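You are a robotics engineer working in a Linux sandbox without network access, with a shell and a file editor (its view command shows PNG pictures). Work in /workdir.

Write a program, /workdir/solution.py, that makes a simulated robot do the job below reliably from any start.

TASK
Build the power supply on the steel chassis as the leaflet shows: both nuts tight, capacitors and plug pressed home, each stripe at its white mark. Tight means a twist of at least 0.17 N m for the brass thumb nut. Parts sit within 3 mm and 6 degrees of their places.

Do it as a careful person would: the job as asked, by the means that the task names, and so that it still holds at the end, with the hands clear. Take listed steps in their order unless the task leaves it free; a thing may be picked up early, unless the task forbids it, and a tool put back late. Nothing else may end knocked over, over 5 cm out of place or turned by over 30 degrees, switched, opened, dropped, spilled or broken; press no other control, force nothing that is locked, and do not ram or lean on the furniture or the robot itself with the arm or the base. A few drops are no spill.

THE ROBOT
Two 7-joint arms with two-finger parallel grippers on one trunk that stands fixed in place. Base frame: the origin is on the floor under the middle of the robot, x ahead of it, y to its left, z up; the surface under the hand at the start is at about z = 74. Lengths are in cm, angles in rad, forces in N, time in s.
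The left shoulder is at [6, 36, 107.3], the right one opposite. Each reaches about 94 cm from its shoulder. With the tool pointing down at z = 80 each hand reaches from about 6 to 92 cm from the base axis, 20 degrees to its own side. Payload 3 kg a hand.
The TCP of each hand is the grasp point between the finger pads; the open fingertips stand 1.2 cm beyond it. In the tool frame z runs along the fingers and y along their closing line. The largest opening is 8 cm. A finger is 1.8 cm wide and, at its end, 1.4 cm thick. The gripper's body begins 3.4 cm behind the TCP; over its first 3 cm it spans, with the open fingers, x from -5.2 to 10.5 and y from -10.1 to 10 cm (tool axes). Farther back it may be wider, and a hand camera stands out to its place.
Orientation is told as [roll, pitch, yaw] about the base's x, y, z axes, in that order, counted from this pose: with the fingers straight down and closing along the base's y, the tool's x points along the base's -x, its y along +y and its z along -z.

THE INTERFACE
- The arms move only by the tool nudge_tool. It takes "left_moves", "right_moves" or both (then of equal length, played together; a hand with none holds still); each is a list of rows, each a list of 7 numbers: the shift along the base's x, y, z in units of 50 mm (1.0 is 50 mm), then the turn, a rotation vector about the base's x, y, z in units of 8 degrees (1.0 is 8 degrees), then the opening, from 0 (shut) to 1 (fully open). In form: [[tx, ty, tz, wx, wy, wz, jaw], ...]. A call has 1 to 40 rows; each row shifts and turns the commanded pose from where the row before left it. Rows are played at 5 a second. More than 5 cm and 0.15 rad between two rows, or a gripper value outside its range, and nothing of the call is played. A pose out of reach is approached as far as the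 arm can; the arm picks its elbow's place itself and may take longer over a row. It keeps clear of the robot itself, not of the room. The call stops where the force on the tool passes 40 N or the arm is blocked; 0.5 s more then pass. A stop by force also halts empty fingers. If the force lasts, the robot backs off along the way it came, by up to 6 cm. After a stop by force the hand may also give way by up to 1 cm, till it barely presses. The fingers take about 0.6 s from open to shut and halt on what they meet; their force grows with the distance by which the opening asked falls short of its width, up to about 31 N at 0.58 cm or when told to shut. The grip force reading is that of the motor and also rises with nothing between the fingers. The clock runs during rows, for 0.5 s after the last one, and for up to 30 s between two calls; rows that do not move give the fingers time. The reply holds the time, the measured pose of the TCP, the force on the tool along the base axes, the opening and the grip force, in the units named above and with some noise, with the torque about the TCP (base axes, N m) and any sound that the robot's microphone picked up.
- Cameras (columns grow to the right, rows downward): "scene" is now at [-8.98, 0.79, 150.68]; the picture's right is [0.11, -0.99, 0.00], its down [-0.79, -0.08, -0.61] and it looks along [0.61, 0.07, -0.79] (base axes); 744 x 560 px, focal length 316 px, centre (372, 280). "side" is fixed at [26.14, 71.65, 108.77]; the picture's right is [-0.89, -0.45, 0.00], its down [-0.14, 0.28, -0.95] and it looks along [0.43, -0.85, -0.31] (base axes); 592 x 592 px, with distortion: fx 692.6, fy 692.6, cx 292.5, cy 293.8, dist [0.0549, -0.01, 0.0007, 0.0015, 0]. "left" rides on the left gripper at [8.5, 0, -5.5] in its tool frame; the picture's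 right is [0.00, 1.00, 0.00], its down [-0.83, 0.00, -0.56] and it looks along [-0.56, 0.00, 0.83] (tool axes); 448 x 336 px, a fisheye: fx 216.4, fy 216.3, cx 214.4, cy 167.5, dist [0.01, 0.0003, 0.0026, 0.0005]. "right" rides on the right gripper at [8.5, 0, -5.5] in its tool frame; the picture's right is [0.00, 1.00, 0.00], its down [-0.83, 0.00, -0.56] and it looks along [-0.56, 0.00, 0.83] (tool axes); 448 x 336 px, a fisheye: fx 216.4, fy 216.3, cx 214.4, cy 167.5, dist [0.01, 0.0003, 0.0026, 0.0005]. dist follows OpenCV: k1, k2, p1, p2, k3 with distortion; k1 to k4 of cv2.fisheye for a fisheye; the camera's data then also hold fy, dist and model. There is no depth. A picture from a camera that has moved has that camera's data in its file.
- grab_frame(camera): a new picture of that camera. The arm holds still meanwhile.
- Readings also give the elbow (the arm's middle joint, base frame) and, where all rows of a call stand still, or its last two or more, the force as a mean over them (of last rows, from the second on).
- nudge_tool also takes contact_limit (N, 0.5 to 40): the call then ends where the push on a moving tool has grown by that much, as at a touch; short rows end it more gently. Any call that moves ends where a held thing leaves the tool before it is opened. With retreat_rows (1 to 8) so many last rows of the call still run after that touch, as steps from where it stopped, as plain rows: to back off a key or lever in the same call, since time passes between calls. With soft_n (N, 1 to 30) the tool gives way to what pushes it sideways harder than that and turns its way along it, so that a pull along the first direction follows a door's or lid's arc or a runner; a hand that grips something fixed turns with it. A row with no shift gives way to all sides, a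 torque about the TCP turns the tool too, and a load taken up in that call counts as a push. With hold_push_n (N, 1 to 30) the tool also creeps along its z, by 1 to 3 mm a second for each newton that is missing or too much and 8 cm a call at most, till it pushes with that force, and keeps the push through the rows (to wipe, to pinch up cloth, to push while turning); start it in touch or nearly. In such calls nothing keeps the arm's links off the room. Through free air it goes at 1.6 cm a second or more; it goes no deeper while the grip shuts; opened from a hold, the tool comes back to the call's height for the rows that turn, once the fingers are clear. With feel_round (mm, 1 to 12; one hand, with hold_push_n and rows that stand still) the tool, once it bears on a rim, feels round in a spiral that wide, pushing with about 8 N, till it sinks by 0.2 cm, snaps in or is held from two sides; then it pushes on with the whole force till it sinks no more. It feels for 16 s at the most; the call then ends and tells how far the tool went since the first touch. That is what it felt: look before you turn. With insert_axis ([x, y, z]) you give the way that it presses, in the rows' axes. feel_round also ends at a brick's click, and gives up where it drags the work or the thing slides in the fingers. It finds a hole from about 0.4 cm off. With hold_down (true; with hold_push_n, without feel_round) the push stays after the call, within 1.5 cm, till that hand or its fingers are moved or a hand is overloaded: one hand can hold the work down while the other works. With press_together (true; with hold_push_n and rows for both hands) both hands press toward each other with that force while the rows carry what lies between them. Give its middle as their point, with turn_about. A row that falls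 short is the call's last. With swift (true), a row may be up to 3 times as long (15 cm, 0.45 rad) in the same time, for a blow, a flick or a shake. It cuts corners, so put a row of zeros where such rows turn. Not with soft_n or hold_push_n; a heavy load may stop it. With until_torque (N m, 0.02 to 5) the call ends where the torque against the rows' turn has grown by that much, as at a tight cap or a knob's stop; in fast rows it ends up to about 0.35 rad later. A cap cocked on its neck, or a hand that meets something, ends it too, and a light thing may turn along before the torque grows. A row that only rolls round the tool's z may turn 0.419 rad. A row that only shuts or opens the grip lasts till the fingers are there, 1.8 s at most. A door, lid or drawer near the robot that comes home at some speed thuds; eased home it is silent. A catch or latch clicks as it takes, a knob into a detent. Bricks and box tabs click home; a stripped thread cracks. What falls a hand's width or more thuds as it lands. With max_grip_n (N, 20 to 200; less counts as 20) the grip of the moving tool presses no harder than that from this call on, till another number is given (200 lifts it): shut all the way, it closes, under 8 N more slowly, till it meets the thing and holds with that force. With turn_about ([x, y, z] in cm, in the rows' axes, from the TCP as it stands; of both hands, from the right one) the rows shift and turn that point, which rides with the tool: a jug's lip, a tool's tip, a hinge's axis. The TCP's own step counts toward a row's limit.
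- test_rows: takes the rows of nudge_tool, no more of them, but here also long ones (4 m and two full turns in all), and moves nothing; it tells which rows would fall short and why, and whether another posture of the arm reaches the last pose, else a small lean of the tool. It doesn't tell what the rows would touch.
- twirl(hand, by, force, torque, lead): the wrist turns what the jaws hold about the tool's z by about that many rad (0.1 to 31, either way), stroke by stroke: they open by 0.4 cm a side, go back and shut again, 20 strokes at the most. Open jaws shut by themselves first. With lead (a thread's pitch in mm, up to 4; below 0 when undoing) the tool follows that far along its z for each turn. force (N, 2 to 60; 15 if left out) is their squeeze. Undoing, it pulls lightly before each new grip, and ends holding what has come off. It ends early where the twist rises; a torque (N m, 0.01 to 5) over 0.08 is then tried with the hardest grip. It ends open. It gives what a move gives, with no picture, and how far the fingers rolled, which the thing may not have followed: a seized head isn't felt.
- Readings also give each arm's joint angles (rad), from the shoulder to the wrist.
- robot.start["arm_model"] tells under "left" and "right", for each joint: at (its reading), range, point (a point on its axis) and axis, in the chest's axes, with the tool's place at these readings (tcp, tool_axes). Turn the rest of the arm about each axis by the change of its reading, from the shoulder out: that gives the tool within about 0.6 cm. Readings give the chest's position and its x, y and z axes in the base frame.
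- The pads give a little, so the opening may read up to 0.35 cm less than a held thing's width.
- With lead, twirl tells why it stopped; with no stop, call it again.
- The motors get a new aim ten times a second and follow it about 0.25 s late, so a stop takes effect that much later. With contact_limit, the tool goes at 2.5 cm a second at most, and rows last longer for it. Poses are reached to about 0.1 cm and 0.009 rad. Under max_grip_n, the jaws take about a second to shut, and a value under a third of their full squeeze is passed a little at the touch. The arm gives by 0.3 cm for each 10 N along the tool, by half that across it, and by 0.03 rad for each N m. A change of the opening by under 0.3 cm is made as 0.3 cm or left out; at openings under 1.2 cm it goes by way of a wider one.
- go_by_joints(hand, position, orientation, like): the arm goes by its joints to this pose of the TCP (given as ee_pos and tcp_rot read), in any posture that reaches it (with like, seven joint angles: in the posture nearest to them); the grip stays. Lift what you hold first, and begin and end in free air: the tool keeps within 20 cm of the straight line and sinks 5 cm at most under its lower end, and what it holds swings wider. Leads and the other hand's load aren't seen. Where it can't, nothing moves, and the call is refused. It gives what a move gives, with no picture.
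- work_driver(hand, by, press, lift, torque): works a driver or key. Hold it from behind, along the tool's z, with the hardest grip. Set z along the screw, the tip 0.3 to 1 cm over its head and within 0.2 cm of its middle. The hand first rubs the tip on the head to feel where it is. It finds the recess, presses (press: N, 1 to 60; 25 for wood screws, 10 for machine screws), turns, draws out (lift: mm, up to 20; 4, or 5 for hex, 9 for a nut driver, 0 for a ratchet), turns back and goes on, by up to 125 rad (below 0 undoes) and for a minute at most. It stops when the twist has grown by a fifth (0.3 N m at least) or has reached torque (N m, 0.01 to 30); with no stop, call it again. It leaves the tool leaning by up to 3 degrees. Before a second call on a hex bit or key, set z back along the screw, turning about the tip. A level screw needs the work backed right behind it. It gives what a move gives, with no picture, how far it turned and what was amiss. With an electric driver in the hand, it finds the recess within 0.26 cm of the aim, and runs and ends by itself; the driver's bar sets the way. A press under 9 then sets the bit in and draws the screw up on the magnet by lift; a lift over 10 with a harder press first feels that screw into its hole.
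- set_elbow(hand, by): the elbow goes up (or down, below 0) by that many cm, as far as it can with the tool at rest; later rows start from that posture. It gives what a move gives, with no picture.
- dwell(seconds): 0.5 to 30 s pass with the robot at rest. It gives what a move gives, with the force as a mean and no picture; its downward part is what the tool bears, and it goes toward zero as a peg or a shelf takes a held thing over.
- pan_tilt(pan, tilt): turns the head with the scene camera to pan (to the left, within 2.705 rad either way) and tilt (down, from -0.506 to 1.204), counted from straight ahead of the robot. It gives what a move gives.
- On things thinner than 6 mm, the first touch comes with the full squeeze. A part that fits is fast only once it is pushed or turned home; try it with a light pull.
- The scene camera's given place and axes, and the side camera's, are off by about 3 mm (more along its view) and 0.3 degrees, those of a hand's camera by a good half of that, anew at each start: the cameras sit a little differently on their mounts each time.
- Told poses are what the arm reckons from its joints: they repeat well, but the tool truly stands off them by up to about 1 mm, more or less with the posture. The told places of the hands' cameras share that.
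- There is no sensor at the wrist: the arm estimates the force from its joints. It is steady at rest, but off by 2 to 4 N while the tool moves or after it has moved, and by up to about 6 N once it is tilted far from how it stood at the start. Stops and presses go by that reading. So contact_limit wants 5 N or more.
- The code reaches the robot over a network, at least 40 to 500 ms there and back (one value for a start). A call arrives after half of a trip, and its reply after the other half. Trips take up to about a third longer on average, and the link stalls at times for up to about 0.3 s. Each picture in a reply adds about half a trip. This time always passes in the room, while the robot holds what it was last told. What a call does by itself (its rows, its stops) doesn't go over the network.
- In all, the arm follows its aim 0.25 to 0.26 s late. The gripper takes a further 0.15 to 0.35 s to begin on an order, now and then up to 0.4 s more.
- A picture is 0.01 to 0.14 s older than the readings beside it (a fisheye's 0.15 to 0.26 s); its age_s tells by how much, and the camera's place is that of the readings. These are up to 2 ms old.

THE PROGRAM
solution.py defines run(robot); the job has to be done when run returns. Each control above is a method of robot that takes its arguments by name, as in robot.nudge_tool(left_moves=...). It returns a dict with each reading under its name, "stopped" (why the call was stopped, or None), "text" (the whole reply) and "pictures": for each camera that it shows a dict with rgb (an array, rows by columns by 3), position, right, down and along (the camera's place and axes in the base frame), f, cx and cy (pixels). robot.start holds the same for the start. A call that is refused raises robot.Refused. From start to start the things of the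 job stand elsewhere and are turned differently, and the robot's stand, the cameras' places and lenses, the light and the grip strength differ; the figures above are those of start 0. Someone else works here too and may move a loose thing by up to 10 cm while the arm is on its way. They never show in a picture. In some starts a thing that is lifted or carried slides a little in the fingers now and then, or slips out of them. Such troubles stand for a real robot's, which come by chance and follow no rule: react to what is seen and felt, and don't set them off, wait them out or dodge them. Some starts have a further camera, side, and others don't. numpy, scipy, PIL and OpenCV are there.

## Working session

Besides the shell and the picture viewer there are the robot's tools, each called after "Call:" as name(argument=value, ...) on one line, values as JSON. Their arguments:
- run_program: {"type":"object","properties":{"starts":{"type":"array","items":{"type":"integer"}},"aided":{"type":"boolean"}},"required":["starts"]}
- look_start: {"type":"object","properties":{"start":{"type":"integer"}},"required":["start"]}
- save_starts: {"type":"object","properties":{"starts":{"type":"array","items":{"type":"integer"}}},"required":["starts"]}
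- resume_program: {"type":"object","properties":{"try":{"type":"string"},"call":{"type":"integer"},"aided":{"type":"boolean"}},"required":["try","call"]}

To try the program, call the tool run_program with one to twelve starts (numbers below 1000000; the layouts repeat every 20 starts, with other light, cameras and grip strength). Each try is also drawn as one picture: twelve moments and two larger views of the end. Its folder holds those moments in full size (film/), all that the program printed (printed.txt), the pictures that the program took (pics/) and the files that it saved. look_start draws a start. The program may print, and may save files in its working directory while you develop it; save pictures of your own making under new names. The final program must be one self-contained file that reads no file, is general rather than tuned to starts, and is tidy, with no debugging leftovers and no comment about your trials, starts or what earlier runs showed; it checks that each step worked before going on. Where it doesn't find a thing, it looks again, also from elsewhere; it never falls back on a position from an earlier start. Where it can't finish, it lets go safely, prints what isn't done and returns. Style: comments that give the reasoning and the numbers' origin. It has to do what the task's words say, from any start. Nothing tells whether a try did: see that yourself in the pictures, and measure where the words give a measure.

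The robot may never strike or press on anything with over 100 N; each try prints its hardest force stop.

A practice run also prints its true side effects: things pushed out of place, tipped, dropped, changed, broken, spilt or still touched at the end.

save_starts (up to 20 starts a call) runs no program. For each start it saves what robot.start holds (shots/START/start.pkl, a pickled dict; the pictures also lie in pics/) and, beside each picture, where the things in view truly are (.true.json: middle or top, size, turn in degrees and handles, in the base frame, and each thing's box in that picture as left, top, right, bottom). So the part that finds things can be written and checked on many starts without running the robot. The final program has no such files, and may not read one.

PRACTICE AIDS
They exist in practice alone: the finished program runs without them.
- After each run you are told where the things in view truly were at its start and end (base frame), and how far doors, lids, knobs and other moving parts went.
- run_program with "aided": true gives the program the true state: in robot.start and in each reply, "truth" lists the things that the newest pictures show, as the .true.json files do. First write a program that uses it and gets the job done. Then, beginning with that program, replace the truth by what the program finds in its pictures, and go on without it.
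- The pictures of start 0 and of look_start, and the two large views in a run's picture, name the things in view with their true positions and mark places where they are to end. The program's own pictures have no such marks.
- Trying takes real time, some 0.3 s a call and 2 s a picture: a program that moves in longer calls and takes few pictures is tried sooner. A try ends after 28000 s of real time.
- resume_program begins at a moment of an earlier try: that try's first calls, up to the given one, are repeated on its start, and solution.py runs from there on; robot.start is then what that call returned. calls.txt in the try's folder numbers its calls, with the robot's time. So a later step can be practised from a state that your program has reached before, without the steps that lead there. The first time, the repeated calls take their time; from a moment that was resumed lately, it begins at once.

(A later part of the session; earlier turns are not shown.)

Call:
run_program(starts=[21,22,28], aided=true)

```text
start 21: the program ran to its end; ended at 302 s after 134 calls; force stops 0; side effects: none; picture: runs/012_start21/film.png
truly, at the start (base frame, cm): steel chassis middle [58.7, -3.3, 77.1], turned -99.0 degrees; rubber disc middle [50.2, 21.0, 76.3], turned 81.0 degrees; rubber disc middle [57.1, 19.9, 76.3], turned 81.0 degrees; steel disc middle [64.0, 18.8, 76.3], turned 81.0 degrees; ring transformer middle [41.2, 16.3, 75.5], turned -178.0 degrees; finned heat sink middle [41.5, -8.8, 75.0], turned -37.0 degrees; square rectifier middle [43.2, -16.4, 74.9], turned -65.0 degrees; brass thumb nut middle [38.6, -21.3, 75.2], turned 95.0 degrees; brass thumb nut middle [40.1, -27.8, 75.2], turned -154.0 degrees; blue capacitor middle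 [53.3, -34.2, 75.5], turned -135.0 degrees; blue capacitor middle [60.0, -24.2, 77.2], turned 86.0 degrees; orange terminal plug middle [47.7, -25.2, 74.7], turned 173.0 degrees; peg board middle [57.1, 19.9, 75.3], turned -99.0 degrees; capacitor block middle [60.0, -24.2, 74.7], turned -94.0 degrees; leaflet middle [80.9, 0.0, 87.3], turned -93.0 degrees; blue banana plug middle [60.7, -45.6, 74.6], turned 90.0 degrees
truly, at the end (base frame, cm): steel chassis middle [58.7, -3.2, 77.1], turned -99.0 degrees; rubber disc middle [60.1, 5.7, 79.6], turned 76.0 degrees; rubber disc middle [59.9, 4.1, 75.7], turned 51.0 degrees; steel disc middle [64.0, 18.8, 76.3], turned 81.0 degrees; ring transformer middle [59.9, 4.1, 77.4], turned -172.0 degrees; finned heat sink middle [41.5, -8.8, 75.0], turned -37.0 degrees; square rectifier middle [43.2, -16.4, 74.9], turned -65.0 degrees; brass thumb nut middle [38.6, -21.3, 75.2], turned 95.0 degrees; brass thumb nut middle [40.1, -27.8, 75.2], turned -154.0 degrees; blue capacitor middle [53.3, -34.2, 75.5], turned -135.0 degrees; blue capacitor middle [60.0, -24.2, 77.2], turned 86.0 degrees; orange terminal plug middle [47.7, -25.2, 74.7], turned 173.0 degrees; peg board middle [57.1, 19.9, 75.3], turned -99.0 degrees; leaflet middle [80.9, 0.0, 87.3], turned -93.0 degrees; red banana lead middle [48.5, -60.2, 74.3]; blue banana lead middle [48.5, -48.2, 74.3]
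truly, parts that move: brown mailer front wall turns from 90 (shut) to 0 (open) degrees: -0 at the start, -0 to -0 on the way, -0 at the end; brown mailer left front ear turns from 90 (shut) to 0 (open) degrees: -0 at the start, -0 to -0 on the way, -0 at the end; brown mailer right front ear turns from 90 (shut) to 0 (open) degrees: -0 at the start, -0 to -0 on the way, -0 at the end; brown mailer right inner wall turns from 90 (shut) to 0 (open) degrees: 0 at the start, 0 to 0 on the way, 0 at the end; brown mailer right wall top turns from 90 (shut) to 0 (open) degrees: 0 at the start, 0 to 0 on the way, 0 at the end; brown mailer right outer wall turns from 90 (shut) to 0 (open) degrees: -0 at the start, -0 to -0 on the way, -0 at the end

start 22: the program ran to its end; ended at 326 s after 143 calls; force stops 0; side effects: none; picture: runs/012_start22/film.png
truly, at the start (base frame, cm): steel chassis middle [52.3, 5.0, 77.1], turned -90.0 degrees; rubber disc middle [41.3, 30.8, 76.3], turned 74.0 degrees; rubber disc middle [48.0, 28.9, 76.3], turned 74.0 degrees; steel disc middle [54.7, 27.0, 76.3], turned 74.0 degrees; ring transformer middle [37.7, 12.0, 75.5], turned 76.0 degrees; finned heat sink middle [41.8, -22.8, 75.0], turned 13.0 degrees; square rectifier middle [41.4, -2.8, 74.9], turned -133.0 degrees; brass thumb nut middle [40.4, -13.3, 75.2], turned -164.0 degrees; brass thumb nut middle [30.5, -15.8, 75.2], turned 19.0 degrees; blue capacitor middle [62.0, -22.3, 75.5], turned -30.0 degrees; blue capacitor middle [52.1, -24.7, 75.5], turned 123.0 degrees; orange terminal plug middle [39.6, -8.4, 74.7], turned -179.0 degrees; peg board middle [48.0, 28.9, 75.3], turned -106.0 degrees; capacitor block middle [54.3, -15.5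, 74.7], turned -90.0 degrees; leaflet middle [76.0, 6.0, 87.3], turned -92.0 degrees; blue banana plug middle [55.7, -35.6, 74.6], turned 90.0 degrees
truly, at the end (base frame, cm): steel chassis middle [52.3, 5.1, 77.1], turned -90.0 degrees; rubber disc middle [52.4, 13.5, 79.9], turned 39.0 degrees; rubber disc middle [52.5, 12.5, 75.7], turned 59.0 degrees; steel disc middle [54.7, 27.0, 76.3], turned 74.0 degrees; ring transformer middle [52.4, 12.4, 77.4], turned 58.0 degrees; finned heat sink middle [41.8, -22.8, 75.0], turned 13.0 degrees; square rectifier middle [41.4, -2.8, 74.9], turned -133.0 degrees; brass thumb nut middle [40.4, -13.3, 75.2], turned -164.0 degrees; brass thumb nut middle [30.5, -15.8, 75.2], turned 19.0 degrees; blue capacitor middle [62.0, -22.3, 75.5], turned -30.0 degrees; blue capacitor middle [52.1, -24.7, 75.5], turned 123.0 degrees; orange terminal plug middle [39.6, -8.4, 74.7], turned -179.0 degrees; peg board middle [48.0, 28.9, 75.3], turned -106.0 degrees; leaflet middle [76.0, 6.0, 87.3], turned -92.0 degrees; red banana lead middle [43.5, -50.2, 74.3]; capacitor block middle [54.3, -15.5, 74.7], turned -90.0 degrees
truly, parts that move: brown mailer right front ear turns from 90 (shut) to 0 (open) degrees: -0 at the start, -0 to -0 on the way, -0 at the end; brown mailer front wall turns from 90 (shut) to 0 (open) degrees: -0 at the start, -0 to -0 on the way, -0 at the end; brown mailer right outer wall turns from 90 (shut) to 0 (open) degrees: -0 at the start, -0 to -0 on the way, -0 at the end; brown mailer right inner wall turns from 90 (shut) to 0 (open) degrees: 0 at the start, 0 to 0 on the way, 0 at the end; brown mailer right wall top turns from 90 (shut) to 0 (open) degrees: 0 at the start, 0 to 0 on the way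, 0 at the end

start 28: the program ran to its end; ended at 179 s after 72 calls; force stops 2, the hardest at 40 N; side effects: none; picture: runs/012_start28/film.png
truly, at the start (base frame, cm): steel chassis middle [45.0, 8.6, 77.1], turned 86.0 degrees; rubber disc middle [40.1, 26.3, 76.3], turned 103.0 degrees; rubber disc middle [46.9, 27.9, 76.3], turned 103.0 degrees; steel disc middle [53.7, 29.5, 76.3], turned 103.0 degrees; ring transformer middle [31.0, 1.5, 75.5], turned -177.0 degrees; finned heat sink middle [31.3, 17.3, 75.0], turned 80.0 degrees; square rectifier middle [55.9, 1.4, 74.9], turned -177.0 degrees; brass thumb nut middle [31.7, -10.6, 75.2], turned 126.0 degrees; brass thumb nut middle [39.7, -8.7, 75.2], turned -153.0 degrees; blue capacitor middle [51.5, -18.5, 77.2], turned 99.0 degrees; blue capacitor middle [45.5, -19.5, 77.2], turned 99.0 degrees; orange terminal plug middle [51.5, -6.5, 74.7], turned 91.0 degrees; peg board middle [46.9, 27.9, 75.3], turned -77.0 degrees; capacitor block middle [45.5, -19.5, 74.7], turned -81.0 degrees; blue banana plug middle [50.7, -35.6, 74.6], turned 90.0 degrees; leaflet middle [73.3, 5.6, 87.3], turned -89.0 degrees
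truly, at the end (base frame, cm): steel chassis middle [45.0, 8.6, 77.1], turned 85.0 degrees; rubber disc middle [40.1, 26.3, 76.3], turned 103.0 degrees; rubber disc middle [44.4, 1.3, 75.7], turned 39.0 degrees; steel disc middle [53.7, 29.5, 76.3], turned 103.0 degrees; ring transformer middle [31.0, 1.5, 75.5], turned -177.0 degrees; finned heat sink middle [31.3, 17.3, 75.0], turned 80.0 degrees; square rectifier middle [55.9, 1.4, 74.9], turned -177.0 degrees; brass thumb nut middle [31.7, -10.6, 75.2], turned 126.0 degrees; brass thumb nut middle [39.7, -8.7, 75.2], turned -153.0 degrees; blue capacitor middle [51.5, -18.5, 77.2], turned 99.0 degrees; blue capacitor middle [45.5, -19.5, 77.2], turned 99.0 degrees; orange terminal plug middle [51.5, -6.5, 74.7], turned 91.0 degrees; red banana lead middle [38.5, -50.2, 74.3]; capacitor block middle [45.5, -19.5, 74.7], turned -81.0 degrees; leaflet middle [73.3, 5.6, 87.3], turned -89.0 degrees; red banana plug middle [50.7, -52.8, 74.6], turned 90.0 degrees
truly, parts that move: brown mailer right front ear turns from 90 (shut) to 0 (open) degrees: -0 at the start, -0 to -0 on the way, -0 at the end; brown mailer front wall turns from 90 (shut) to 0 (open) degrees: -0 at the start, -0 to -0 on the way, -0 at the end; brown mailer right outer wall turns from 90 (shut) to 0 (open) degrees: -0 at the start, -0 to -0 on the way, -0 at the end; brown mailer right inner wall turns from 90 (shut) to 0 (open) degrees: 0 at the start, 0 to 0 on the way, 0 at the end; brown mailer right wall top turns from 90 (shut) to 0 (open) degrees: 0 at the start, 0 to 0 on the way, 0 at the end
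```

```bash
cd /workdir; cut -c1-200 runs/012_start21/out.txt; echo; tail -22 runs/012_start28/out.txt | cut -c1-260
```

```text
   [8 set_elbow t=14.5]  | right hand out of reach, approached as far as the arm can: row 1
   [9 set_elbow t=15.4]  | right hand out of reach, approached as far as the arm can: row 1
   [10 set_elbow t=16.3]  | right hand out of reach, approached as far as the arm can: row 1
   [14 set_elbow t=24.2]  | left hand out of reach, approached as far as the arm can: row 1
   [19 set_elbow t=31.9]  | left hand out of reach, approached as far as the arm can: row 1
   [20 set_elbow t=32.8]  | left hand out of reach, approached as far as the arm can: row 1
   [21 set_elbow t=33.6]  | left hand out of reach, approached as far as the arm can: row 1
   [26 set_elbow t=42.0]  | left hand out of reach, approached as far as the arm can: row 1
   [27 set_elbow t=42.9]  | left hand out of reach, approached as far as the arm can: row 1
   [28 set_elbow t=43.8]  | left hand out of reach, approached as far as the arm can: row 1
#32 search chassis [58.60 -3.34 3.09] err[-.10 -.04 -.01] y-99 t0 tilt 0 [1.06]
#32 search transformer [41.04 16.33 1.42] err[-.16 .03 -.08] y-178 t0 tilt 0 [.88]
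#32 search capacitor [53.63 -34.24 1.19] err[.33 -.04 -.31] y-135 t90 tilt 90 [.91 .77 .23]
#32 search capacitor [60.13 -24.17 3.03] err[.13 .03 -.17] y86 t0 tilt 0 [.77 .23]
#32 search plug [47.96 -25.16 .49] err[.26 .04 -.21] y173 t90 tilt 90 [1.05]
#32 search rubber disc [56.89 19.90 2.38] err[-.21 .00 .08] y81 t0 tilt 0 [1.11 .99 .31 .21]
#32 search rubber disc [49.97 21.05 2.38] err[-.23 .05 .08] y81 t0 tilt 0 [.91 .31 .21 .13]
#32 search steel disc [63.77 18.78 2.38] err[-.23 -.02 .08] y81 t0 tilt 0 [1.16 .33 .22 .14]
#32 search wooden block [60.05 -24.15 .45] tilt 0 [.96]
#32 search heat sink [41.71 -8.84 .84] err[.21 -.04 -.16] y-37 t0 tilt 0 [.84 .18 -.02 -.06]
#32 search thumb nut [38.84 -21.29 1.03] err[.24 .01 -.17] y95 t0 tilt 0 [.86 .79]
#32 search thumb nut [40.33 -27.76 .99] err[.23 .04 -.21] y-154 t0 tilt 0 [.80]
#32 search rectifier [43.45 -16.37 .68] err[.25 .03 -.22] y-65 t0 tilt 0 [.73 .46 .36 .17]
#34 base chassi [58.23 -3.38 3.36] err[-.47 -.08 .26] y-99 t0 0.45 0.37 [-.37 -.04 .27 -.00 .00 .00]
#36 base chassi [58.54 -3.16 3.25] err[-.16 .14 .15] y-99 t0 0.59 0.51 [.32 .22 -.11 -.00 .00 -.00]
   [37 set_elbow t=82.7]  | left hand out of reach, approached as far as the arm can: row 1
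   [38 set_elbow t=83.8]  | left hand out of reach, approached as far as the arm can: row 1
#40 base chassi [58.28 -2.88 3.28] err[-.42 .42 .18] y-99 t0 0.40 0.41 [-.26 .28 .03 -.00 .00 -.01]
#42 base chassi [58.76 -3.05 3.14] err[.06 .25 .04] y-99 t0 0.59 0.50 [.48 -.17 -.14 -.00 .00 .00]
   [43 set_elbow t=93.1]  | left hand out of reach, approached as far as the arm can: row 1
#45 base chassi [59.18 -3.26 3.38] err[.48 .04 .28] y-99 t0 0.53 0.33 [.42 -.21 .24 -.00 -.00 -.00]
#45 cal left [-.20 -.01 -.00 -.00 -.00 .00 .05 .06 .08 -.00 .00 -.01] 5.95 [np.float64(0.88), np.float64(0.81), np.float64(0.84), np.float64(0.85), np.float64(0.85)]
#45 move ===== rubber disc left thread grip 0 gap 0.80 bite 0.69 cost 2.81 [56.89 19.90 3.03 -1.05 -.00 .00] [59.90 4.01 2.40 -1.47 .00 .00]
   [46 set_elbow t=99.9]  | left hand out of reach, approached as far as the arm can: row 1
#48 part rubber [57.06 19.96 2.37] err[-.04 .06 .07] y81 t0 0.94 0.63 0.99 [.17 .05 -.01 -.00 -.00 -.00]
#50 part rubber [57.08 19.94 2.36] err[-.02 .04 .06] y81 t0 0.94 0.69 1.08 [.02 -.01 -.02 .00 .00 -.00]
#53 shut l p[57.06 19.87 3.09] F[-0.2 -0.5  1.1] w5.0
#54 held rubber [57.08 19.87 2.36] err[-.02 -.03 -.04] y81 t0 0.95 0.72 [-.06 .02 .00 -.00 -.00 -.00]
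#54 hold rubber [56.86 20.29 2.48] err[-.24 .39 .08] y81 t0 5.00 0.28 [.46 .02 -.13 .00 -.06 .02]
#57 hold rubber [59.91 4.02 10.34] err[.01 -.08 -.06] y56 t0 5.00 0.78 [-.06 -.00 .02 .00 -.00 .01]
#57 base chassi [58.72 -3.07 3.07] err[.02 .23 -.03] y-99 t0 0.61 0.59 [.01 .22 -.03 -.00 -.00 -.00]
#59 hold rubber [59.96 4.25 7.70] err[-.04 .05 .20] y56 t0 5.00 0.49 [.04 -.02 -.15 .01 -.03 .01]
#59 base chassi [58.73 -2.95 3.10] err[.03 .35 -.00] y-99 t0 0.58 0.47 [.01 .12 .02 -.00 -.00 .00]
#60 aimed l p[59.87 4.35 7.33] F[ 0.1  0.  -3.2] w5.0 [-.02 -.03 -4.85]
   [61 nudge_tool t=126.4] stopped in row 5 (left hand): the force on the tool changed by as much as was asked; the commanded p | 
   [62 nudge_tool t=127.7] stopped in row 4 (left hand): the force on the tool changed by as much as was asked; the commanded p | 
   [63 nudge_tool t=135.3] stopped in row 5 (left hand): it sank and bears again, or is held from two sides; the commanded pose | the left tool went since the first touch: [-0.18, -0.43, -1.09]
#63 felt l p[59.72 3.92 6.04] F[-0.1  0.5 -1. ] w4.95 [-.44 -.21 -3.56]
   [64 nudge_tool t=136.4] stopped in row 3 (left hand): the force on the tool changed by as much as was asked; the commanded p | 
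#64 down l p[59.72 3.93 6.04] F[-0.1  0.8 -1.6] w4.95 [-.43 -.20 -3.56]
#68 base chassi [58.63 -3.14 3.11] err[.03 .16 .01] y-99 t0 0.40 0.48 [-.10 -.19 .02 -.00 .00 .00]
#68 part rubber [59.86 3.99 1.69] err[-.04 -.01 -.01] y52 t0 0.93 0.91 1.42 [.14 .08 -.03 .00 .00 -.00]
#68 move ===== transformer left thread grip 0 gap 0.80 bite 0.90 cost 2.28 [41.04 16.33 1.60 -1.57 -.00 .00] [59.81 4.16 3.51 -1.47 -.00 -.00]
#70 part transf [41.18 16.42 1.48] err[-.02 .12 -.02] y-178 t0 0.75 0.53 1.25 [.14 .09 -.02 -.00 -.00 -.00]
#72 part transf [41.19 16.46 1.57] err[-.01 .16 .07] y-178 t0 0.77 0.54 1.29 [.01 .04 .07 .00 -.00 -.00]
#75 shut l p[41.23 16.47 1.69] F[ 1.  -0.9 -2.2] w5.8
#76 held transf [41.24 16.45 1.55] err[.04 .05 .05] y-178 t0 0.75 0.43 [-.01 .00 .03 -.00 -.00 .00]
#76 hold transf [41.24 16.44 1.54] err[.04 .04 .04] y-178 t0 5.80 0.43 [-.02 .00 .01 -.00 -.00 -.01]
#79 hold transf [59.83 4.11 11.71] err[.03 .11 .01] y-172 t0 5.80 0.47 [-.07 -.01 .02 .00 -.01 .02]
#79 base chassi [58.68 -3.10 3.08] err[.08 .20 -.02] y-99 t0 0.44 0.47 [.04 .05 -.04 -.00 .00 .00]
#81 hold transf [59.83 4.22 8.88] err[.03 .02 .08] y-172 t0 5.80 0.42 [-.06 -.01 .02 .00 -.01 .00]
#81 base chassi [58.66 -3.05 3.08] err[.06 .25 -.02] y-99 t0 0.52 0.47 [-.02 .05 .00 -.00 -.00 -.00]
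#83 aimed l p[59.83 4.30 8.10] F[-0.9 -1.1 -5.7] w5.8 [.01 .01 -4.58]
   [84 nudge_tool t=173.1] stopped in row 5 (left hand): the force on the tool changed by as much as was asked; the commanded p | 
#86 down l p[59.85 4.25 3.58] F[-2.1  0.3 -1.3] w5.8 [-.03 .03 -.05]
#90 base chassi [58.68 -2.97 3.14] err[-.02 .23 .04] y-99 t0 0.54 0.54 [.02 .08 .06 -.00 .00 -.00]
#90 part transf [59.85 4.23 3.46] err[-.05 .13 .06] y-172 t0 0.74 0.61 1.42 [-.01 -.04 .03 .00 .00 .00]
#90 move ===== rubber disc left thread grip 0 gap 0.80 bite 0.74 cost 2.59 [49.97 21.05 2.98 -1.31 -.00 .00] [59.86 4.34 5.69 -1.47 -.00 -.00]
#92 part rubber [50.21 21.05 2.37] err[.01 .05 .07] y81 t0 0.94 0.66 1.03 [.24 -.00 -.01 -.00 .00 -.00]
#94 part rubber [50.21 21.04 2.34] err[.01 .04 .04] y81 t0 0.95 0.68 1.08 [.00 -.00 -.03 -.00 .00 -.00]
#97 shut l p[50.20 21.08 3.05] F[-1.   0.7 -1.1] w5.05
#98 held rubber [50.22 21.05 2.35] err[.02 .05 -.05] y81 t1 0.95 0.71 [.01 .01 -.01 -.00 -.00 -.00]
#98 hold rubber [50.06 21.68 2.55] err[-.14 .68 .15] y81 t1 5.05 0.47 [.63 .01 -.20 -.00 -.07 .03]
#101 hold rubber [59.89 4.34 10.33] err[-.01 -.06 -.07] y72 t1 5.05 0.70 [-.06 -.01 .04 -.01 -.01 -.01]
#101 base chassi [58.72 -2.95 3.10] err[.02 .25 -.00] y-99 t0 0.53 0.51 [.04 .02 -.04 -.00 .00 .00]
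#103 hold rubber [59.92 4.15 7.36] err[.02 -.25 -.24] y72 t1 5.05 0.40 [-.24 -.02 .27 .00 -.11 -.00]
#103 base chassi [58.71 -2.85 3.11] err[.01 .35 .01] y-99 t0 0.52 0.39 [-.00 .10 .01 -.00 .00 -.00]
#105 aimed l p[59.86 4.62 7.66] F[ 0.   0.6 -1.3] w5.05 [.17 -.01 -1.61]
   [106 nudge_tool t=210.9] stopped in row 6 (left hand): the force on the tool changed by as much as was asked; the commanded p | 
   [108 nudge_tool t=221.5] stopped in row 5 (left hand): it sank and bears again, or is held from two sides; the commanded pose | the left tool went since the first touch: [0.13, 0.5, -0.87]
#108 felt l p[60.05 5.10 6.26] F[ 0.6 -0.6 -2.6] w4.75 [.50 .20 -.17]
#109 down l p[60.05 5.10 6.25] F[-1.   0.5  1.8] w4.75 [.50 .20 -.16]
#113 base chassi [58.68 -3.07 3.11] err[-.02 .13 .01] y-99 t0 0.57 0.58 [-.04 -.22 .01 -.00 .00 -.00]
#113 part rubber [60.09 5.69 5.57] err[-.01 -.01 -.03] y76 t30 0.94 0.51 0.79 [.03 .49 .44 -.00 .00 2.71]
#113 move ===== rubber disc left thread grip 0 gap 0.80 bite 0.41 cost 4.09 [60.12 5.75 6.25 -.86 -.00 -.00] [59.84 4.22 5.99 -1.47 .05 .09]
#115 part rubber [59.78 5.62 5.67] err[-.32 -.08 .07] y76 t30 0.84 0.29 0.40 [-.29 -.07 .35 -.00 .00 1.18]
Trying again: the rubber disc is not where it was.
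   [119 set_elbow t=242.1]  | right hand out of reach, approached as far as the arm can: row 1
   [123 set_elbow t=255.5]  | left hand out of reach, approached as far as the arm can: row 1
   [126 set_elbow t=263.0]  | left hand out of reach, approached as far as the arm can: row 1
   [127 set_elbow t=263.9]  | left hand out of reach, approached as far as the arm can: row 1
   [128 set_elbow t=264.8]  | left hand out of reach, approached as far as the arm can: row 1
#130 search rubber disc [61.28 4.59 2.36] err[1.38 .49 .66] y51 t0 tilt 0 [.60 .28 .25 .23]
Trying again: there is no room to grip the rubber disc.
Trying again: there is no room to grip the rubber disc.
Not done: rubber disc
END 134 37 301.9 79.665242931

#45 part rubber [46.60 28.01 2.59] err[-.30 .11 .29] y103 t0 0.88 0.57 0.83 [-.22 .12 .23 -.00 -.00 .00]
#48 shut l p[46.58 28.02 3.23] F[0.8 0.  0.5] w4.93
#49 held rubber [46.44 28.12 2.59] err[-.46 .22 .19] y104 t0 0.86 0.36 [.20 .02 -.01 -.00 -.00 -.00]
#49 hold rubber [46.04 28.34 2.67] err[-.86 .44 .27] y104 t0 4.93 0.34 [.44 -.01 -.08 -.00 -.08 -.03]
#52 hold rubber [44.36 .81 10.10] err[.06 .11 -.00] y39 t0 4.93 0.49 [-.38 -.00 .28 -.00 -.04 -.00]
#52 base chassi [45.02 8.60 3.02] err[.02 .00 -.08] y86 t0 0.74 0.78 [.02 -.02 -.08 .00 -.00 -.00]
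#54 hold rubber [44.45 1.22 7.56] err[.05 .12 .06] y39 t2 4.93 0.52 [.04 .01 -.03 -.00 .00 -.00]
#54 base chassi [45.06 9.18 3.02] err[.06 .58 -.08] y86 t0 0.67 0.70 [.04 .57 -.00 .00 .00 .00]
#58 aimed l p[44.50 1.98 7.48] F[-0.9 -0.6  0. ] w4.93 [.22 .01 -4.89]
   [59 nudge_tool t=131.0] stopped in row 4 (left hand): the force on the tool changed by as much as was asked; the commanded p | 
   [60 nudge_tool t=132.4] stopped in row 4 (left hand): the force on the tool changed by as much as was asked; the commanded p | 
   [61 nudge_tool t=143.0] stopped in row 5 (left hand): the force on the tool passed its limit at 40 N (the readings are from  | the left tool went since the first touch: [-0.08, -0.36, -4.43]
#61 felt l p[44.44 1.53 2.87] F[-0.5  0.1  2.4] w4.93 [-.42 .00 -.30]
   [62 nudge_tool t=144.4] stopped in row 1 (left hand): the force on the tool passed its limit at 40 N (the readings are from  | 
#62 down l p[44.42 1.56 2.84] F[ 0.9  0.6 -0.1] w4.9 [-.40 -.02 -.27]
#66 base chassi [45.09 10.17 3.02] err[.09 1.57 -.08] y85 t0 0.52 0.57 [.04 .99 .00 .00 -.00 -.01]
#66 part rubber [44.37 1.28 1.74] err[-.03 -.02 .04] y39 t0 0.94 0.66 1.04 [.06 -.47 .10 -.00 .00 -.00]
Trying again: there is no room to grip the rubber disc.
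Trying again: there is no room to grip the rubber disc.
Trying again: there is no room to grip the rubber disc.
Not done: rubber disc
END 72 19 179.1 51.686619715
```

```bash
cd /workdir && wc -l src/*.py dev/*.py && cat src/10_geometry.py src/20_shapes.py src/25_kinds.py
```

```text
   124 src/10_geometry.py
   111 src/20_shapes.py
    79 src/25_kinds.py
   270 src/30_vision.py
   159 src/40_arm.py
   163 src/50_finding.py
   111 src/60_bench.py
   225 src/70_planning.py
   320 src/80_job.py
    48 dev/base.py
    11 dev/e1.py
    28 dev/e2.py
    24 dev/e3.py
    30 dev/e4.py
    20 dev/e5.py
    32 dev/hooks.py
    13 dev/lg.py
    20 dev/lp.py
    17 dev/mont.py
    28 dev/ortho.py
     6 dev/pk2png.py
    66 dev/shapes0.py
    30 dev/tr.py
    34 dev/v1.py
    55 dev/vis0.py
    85 dev/x1.py
    47 dev/x2.py
    25 dev/x3.py
    35 dev/x4.py
    12 dev/x5.py
    70 dev/xlib.py
  2298 total
from collections import namedtuple
from copy import copy
from functools import lru_cache
from itertools import product

import cv2
import numpy as np
from numpy.linalg import inv, norm
from scipy.optimize import least_squares
from scipy.spatial.transform import Rotation

# ---------------------------------------------------------------------------- poses
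# Lengths are in cm, angles in rad, forces in N. A pose is a 4 x 4 matrix, in the base's axes
# but with z counted from the table's top.

DEG, FULL_TURN = np.pi / 180, 2 * np.pi


def shift(x, y, z):
    pose = np.eye(4)
    pose[:3, 3] = x, y, z
    return pose


def turn(x=0.0, y=0.0, z=0.0):
    """A turn about x, then y, then z."""
    pose = np.eye(4)
    pose[:3, :3] = Rotation.from_euler("xyz", [x, y, z]).as_matrix()
    return pose


def placed(pose, point):
    """The same attitude at another point."""
    pose = pose.copy()
    pose[:3, 3] = point
    return pose


def raised(pose, height):
    return shift(0, 0, height) @ pose


def apply(pose, points):
    return np.asarray(points) @ pose[:3, :3].T + pose[:3, 3]


def difference(a, b):
    """The shift and the rotation vector that lead from pose b to pose a."""
    return np.r_[a[:3, 3] - b[:3, 3], Rotation.from_matrix(a[:3, :3] @ b[:3, :3].T).as_rotvec()]


def stepped(pose, step):
    """The pose after a step as difference() gives it."""
    pose = shift(*step[:3]) @ pose
    pose[:3, :3] = Rotation.from_rotvec(step[3:]).as_matrix() @ pose[:3, :3]
    return pose


def apart(a, b):
    """The distance of two poses, seen from above."""
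    return norm(a[:2, 3] - b[:2, 3])


def heading(pose, axis=0):
    return np.arctan2(pose[1, axis], pose[0, axis])


def tilt(pose):
    return np.arccos(np.clip(pose[2, 2], -1, 1))


def wrap(angle, period=2 * np.pi):
    return (angle + period / 2) % period - period / 2


DOWN = turn(y=np.pi)   # the tool with its fingers down and its camera toward the robot
FULL_OPENING = 8.0


# A solid is a box, or the upright cylinder inside it. Faces of one paint are taken to have
# about the same colour; a faceted solid is lit differently on faces that look different ways.
Solid = namedtuple("Solid", "low high round paint faceted")


def box(paint, x, y, z, faceted=True):
    """x, y and z are ranges; a single number h stands for -h to h."""
    ends = np.array([(-e, e) if np.isscalar(e) else sorted(e) for e in (x, y, z)], np.float32)
    return Solid(ends[:, 0], ends[:, 1], False, paint, faceted)


def around(middle, half):
    return middle - half, middle + half


def rod(paint, radius, z, x=0.0, y=0.0, faceted=True):
    return box(paint, around(x, radius), around(y, radius), z, faceted)._replace(round=True)


def spot(paint, radius, z, x=0.0, y=0.0, layer=1):
    """A round print, or a hole's mouth, on a face at height z; higher layers cover lower."""
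    return rod(paint, radius, around(z, 0.002 * layer), x, y, faceted=False)



def bounds(solids):
    return np.min([s.low for s in solids], 0), np.max([s.high for s in solids], 0)


def corners(solid):
    """Points whose hull is the solid."""
    angles = np.arange(16) * np.pi / 8
    rim = np.c_[np.cos(angles), np.sin(angles)] if solid.round else product((-1, 1), repeat=2)
    unit = np.array([(x, y, z) for x, y in rim for z in (-1, 1)])
    return solid.low + (unit + 1) / 2 * (solid.high - solid.low)


def cloud(solids, spacing):
    """Points all over the solids' boxes."""
    points = []
    for solid in solids:
        counts = np.ceil((solid.high - solid.low) / spacing).astype(int) + 1
        unit = np.array(list(product(*(np.linspace(0, 1, n) for n in counts))))
        points.append(solid.low + unit[(unit % 1 == 0).any(1)] * (solid.high - solid.low))
    return np.vstack(points)

# ---------------------------------------------------------------------------- shapes
# The kit's sizes, as measured in close pictures. Each part's origin is the middle of its foot.

PLATE_TOP, BOARD_TOP, BLOCK_TOP, PEG_TOP = 1.6, 2.4, 1.4, 2.2
LONG_STUD, SHORT_STUD = (-7.4, 0, 6.2), (0.6, 0, 3.4)    # their tips, on the chassis
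BOARD = shift(8, 0, BOARD_TOP)
CAPACITOR_SEATS, PLUG_SEAT = (3.5, -0.5), -4.3            # along the board's y
CAPACITOR_RESTS, PLUG_REST = (0.0, 6.0), -5.8             # along the wooden block's y
PLUG_PINS = -0.762, -0.254, 0.762                         # 5.08 mm pitch; the gap is the key


def board_print():
    """The flat marks on the circuit board, in the board's axes."""
    flat = around(0, 0.002)
    solids = [box("track", around(x, 0.115), (-3.7, 5), flat, False) for x in (-2.5, 2.5)]
    holes = [(x, PLUG_SEAT) for x in PLUG_PINS]
    for y in CAPACITOR_SEATS:
        solids += [spot("ring", 1.565, 0, y=y), spot("inside", 1.505, 0, y=y, layer=2),
                   box("white", 0.62, around(y - 1.85, 0.215), flat, False)]
        holes += [(0, y - 0.5), (0, y + 0.5)]
    for x, y in holes:
        solids += [spot("pad", 0.223, 0, x, y, layer=3), spot("hole", 0.143, 0, x, y, layer=4)]
    return solids


def chassis_solids():
    """The plate's edges are bevelled; this is the sharp box that looks most like it."""
    return [box("steel", 11.41, 5.92, (0.4, 1.57)), box("green", (4.89, 11.1), 5.6, (1.57, BOARD_TOP)),
            *(rod(f"stud {x}", 0.24, (1.57, z), x, faceted=False)
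              for x, _, z in (LONG_STUD, SHORT_STUD))]


def block_solids():
    return [box("wood", 2.8, 8.5, (0, BLOCK_TOP)),
            *(spot(f"rest {y}", 0.735, BLOCK_TOP, y=y) for y in CAPACITOR_RESTS),
            *(spot("holes", 0.205, BLOCK_TOP, x, PLUG_REST) for x in PLUG_PINS)]


def disc_solids(radius):
    return [rod("disc", radius, (0, 0.29)), spot("hole", 0.29, 0.29)]


def transformer_solids():
    """The winding's rounded edge is drawn in steps."""
    edge, height = 0.68, 3.0
    steps = [(2.21 + edge * np.cos(angle), edge * (1 - np.sin(angle)))
             for angle in np.radians([10, 30, 45, 60, 75, 90])]
    return [*(rod("copper", radius, (z, height - z), faceted=False) for radius, z in steps),
            rod("tape", 2.91, (1.05, 2.02), faceted=False), spot("core", 1.34, height),
            spot("eye", 0.47, height, layer=2), spot("hole", 0.23, height, layer=3)]


def sink_solids():
    return [box("base", 2.84, 2.195, (0, 0.21)), spot("hole", 0.35, 0.21),
            *(box("fin", around(side * x, 0.07), 2.2, (0, 2.06))
              for side in (-1, 1) for x in (1.68, 2.22, 2.78))]


def rectifier_solids():
    top, tabs = 0.865, (0.865, 1.87)
    solids = [box("case", 1.42, 1.42, (0, top)), box("core", 0.945, 0.945, around(top, 0.002), False),
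              spot("eye", 0.41, top, layer=2), spot("hole", 0.33, top, layer=3)]
    for side in (-1, 1):
        solids += [box("tab", (side * 0.6, side * 1.24), around(side, 0.04), tabs),
                   box("tab", around(-side, 0.04), (side * 0.6, side * 1.24), tabs)]
    return solids


def nut_solids():
    return [rod("head", 1.266, (1.48, 2.4)), rod("shank", 0.51, (0, 1.48)), spot("hole", 0.257, 2.4)]


def capacitor_solids():
    """The stripe faces -y, as the white marks lie; it is drawn as a thinner rod that peeps out."""
    return [rod("sleeve", 1.49, (0.08, 4.12)), rod("sleeve", 1.41, (0, 4.2)), spot("lid", 1.17, 4.2),
            rod("stripe", 1.35, (0.19, 4.01), y=-0.17, faceted=False),
            box("tab", 0.465, (-0.79, -1.49), around(4.2, 0.02), False),
            *(rod("pin", 0.07, (-0.6, 0), y=y, faceted=False) for y in (-0.5, 0.5))]


def plug_solids():
    """The wire entries face -y, off the board's edge."""
    solids = [box("body", 1.183, 0.671, (0, 1.79))]
    for x in PLUG_PINS:
        solids += [rod("pin", 0.07, (-0.69, 0), x, faceted=False), spot("screw", 0.165, 1.79, x),
                   box("entry", around(x, 0.177), around(-0.671, 0.002), (0.535, 1.025), False)]
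    return solids


def finger_solids(opening):
    """In the tool's axes; a finger thickens toward its root."""
    solids = []
    for side in (-1, 1):
        face = side * opening / 2
        solids += [box("pad", 0.92, (face - side * 0.05, face + side * 1.5), (-0.8, 1.22)),
                   box("neck", 1.05, (face + side * 0.2, face + side * 2.2), (-0.6, -1.8)),
                   box("root", 1.1, (face + side * 0.2, face + side * 2.8), (-1.5, -3.4))]
    return solids


def palm_solids():
    return [box("palm", 2.3, 10.15, (-3.35, -6))]


def body_solids():
    """All of the hand behind the fingers, as far as touches on a table at many leans show it."""
    return [*palm_solids(), box("palm", 3.2, 10.15, (-6, -11)),
            box("socket", (-5.25, -2.3), 2, (-4.5, -9)), box("flange", 5.5, 5.5, (-11, -20)),
            box("camera", (2.3, 8), 4.5, (-3.5, -6)), box("camera", (8, 9.2), 4.5, (-4.5, -6)),
            box("camera", (3.2, 10.5), 4.5, (-6, -9))]


# ---------------------------------------------------------------------------- kinds of parts

def on_side(solids, *turns):
    """The poses in which the solids lie on a level top after each of these turns (degrees)."""
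    poses = [turn(x=x * DEG) @ turn(z=z * DEG) for x, z in turns]
    points = np.vstack([corners(solid) for solid in solids])
    return [raised(pose, -apply(pose, points)[:, 2].min()) for pose in poses]


# Where a part can be held: the pads close along line (None: any way across a round part) on
# faces that reach from low to high, best with the TCP at point. A makeshift grip is only good
# for getting the part out of a corner.
Grip = namedtuple("Grip", "line width low high point makeshift", defaults=[False])
X, Y, Z = (1, 0, 0), (0, 1, 0), (0, 0, 1)


def round_grip(width, low, high, height):
    return Grip(None, width, (0, 0, low), (0, 0, high), (0, 0, height))


class Kind:
    """What is known of a part beforehand.

    The paints named in marks have the colour by which it is found; usual_match is how well its
    drawing tends to match a picture. It looks the same after a turn by period about its z (0:
    after any). rests are the ways it is laid out, tumbles those that only a fall leads to.
    """

    def __init__(self, name, solids, colour, marks, usual_match, period,
                 grips=(), rests=(np.eye(4),), tumbles=()):
        self.name, self.solids, self.colour, self.usual_match = name, solids, colour, usual_match
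        self.period, self.grips, self.rests = period, grips, list(rests)
        self.tumbles = on_side(solids, *tumbles)
        paints = list(dict.fromkeys(solid.paint for solid in solids))
        self.marked_faces = [1 + 3 * paints.index(mark) + side for mark in marks for side in range(3)]
        self.marked = [solid for solid in solids if solid.paint in marks]
        self.middle = np.mean(bounds(self.marked), 0)
        self.points = np.vstack([corners(solid) for solid in solids])


def disc_kind(name, radius, colour):
    return Kind(name, disc_solids(radius), colour, ["disc"], 0.6, 0,
                [round_grip(2 * radius, 0, 0.29, 0.75)], [np.eye(4), shift(0, 0, PEG_TOP)])


def rectifier_grip(angle):
    """Jaws that come askew turn the square case straight as they close."""
    x, y = np.cos(angle * DEG), np.sin(angle * DEG)
    return Grip((x, y, 0), 2.84 * (abs(x) + abs(y)), (-0.7, -0.7, 0), (0.7, 0.7, 0.86), (0, 0, 1.3),
                makeshift=angle % 90 != 0)


CHASSIS = Kind("chassis", chassis_solids(), "green", ["green"], 0.45, FULL_TURN,
               [Grip(None, 0.5, (0.6, 0, 1.6), SHORT_STUD, (0.6, 0, 3.2))])
BLOCK = Kind("wooden block", block_solids(), "wood", ["wood"], 0.65, FULL_TURN)
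RUBBER_DISC, STEEL_DISC = disc_kind("rubber disc", 2.6, "dark"), disc_kind("steel disc", 2.4, "grey")
TRANSFORMER = Kind("transformer", transformer_solids(), "orange", ["copper"], 0.32, 0,
                   [round_grip(5.8, 1.0, 1.6, 1.6)], tumbles=[(90, 0)])
SINK = Kind("heat sink", sink_solids(), "dark", ["base", "fin"], 0.65, np.pi,
            [Grip(X, 5.7, (0, -1, 0), (0, 1, 2), (0, 0, 1.5)),
             *(Grip(Y, 4.4, (x, 0, 0), (x, 0, 2), (x, 0, 1.4)) for x in (-2.0, 2.0))],
            tumbles=[(90, 0), (90, 90), (180, 0)])
RECTIFIER = Kind("rectifier", rectifier_solids(), "dark", ["core"], 0.45, np.pi / 2,
                 [rectifier_grip(angle) for angle in range(0, 180, 15) if angle % 90 != 45],
                 tumbles=[(90, 0), (180, 0)])
NUT = Kind("thumb nut", nut_solids(), "brass", ["head", "shank"], 0.5, 0,
           [round_grip(2.5, 1.5, 2.4, 2.35)], tumbles=[(63, 0), (90, 0), (180, 0)])
CAPACITOR = Kind("capacitor", capacitor_solids(), "blue", ["sleeve"], 0.4, FULL_TURN,
                 [round_grip(3.0, 1.0, 3.6, 2.7),
                  *(Grip(Z, 4.2, (0, 0, 2.1), (x, 0, 2.1), (x, 0, 2.1), True) for x in (-1.42, 1.42))],
                 [shift(0, 0, BLOCK_TOP), *on_side(capacitor_solids(), (90, 90), (90, -90))],
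                 tumbles=[(90, 0), (90, 180), (180, 0)])
PLUG = Kind("plug", plug_solids(), "orange", ["body"], 0.45, FULL_TURN,
            [Grip(X, 2.37, (0, -0.65, 0), (0, 0.65, 1.75), (0, 0, 1.1)),
             Grip(Z, 1.8, (-1.1, -0.65, 0.9), (1.1, 0.65, 0.9), (0, -1.35, 0.9), True)],
            [shift(0, 0, BLOCK_TOP), *on_side(plug_solids(), (90, 180))],
            tumbles=[(90, 0), (90, 90), (90, -90), (180, 0)])
```

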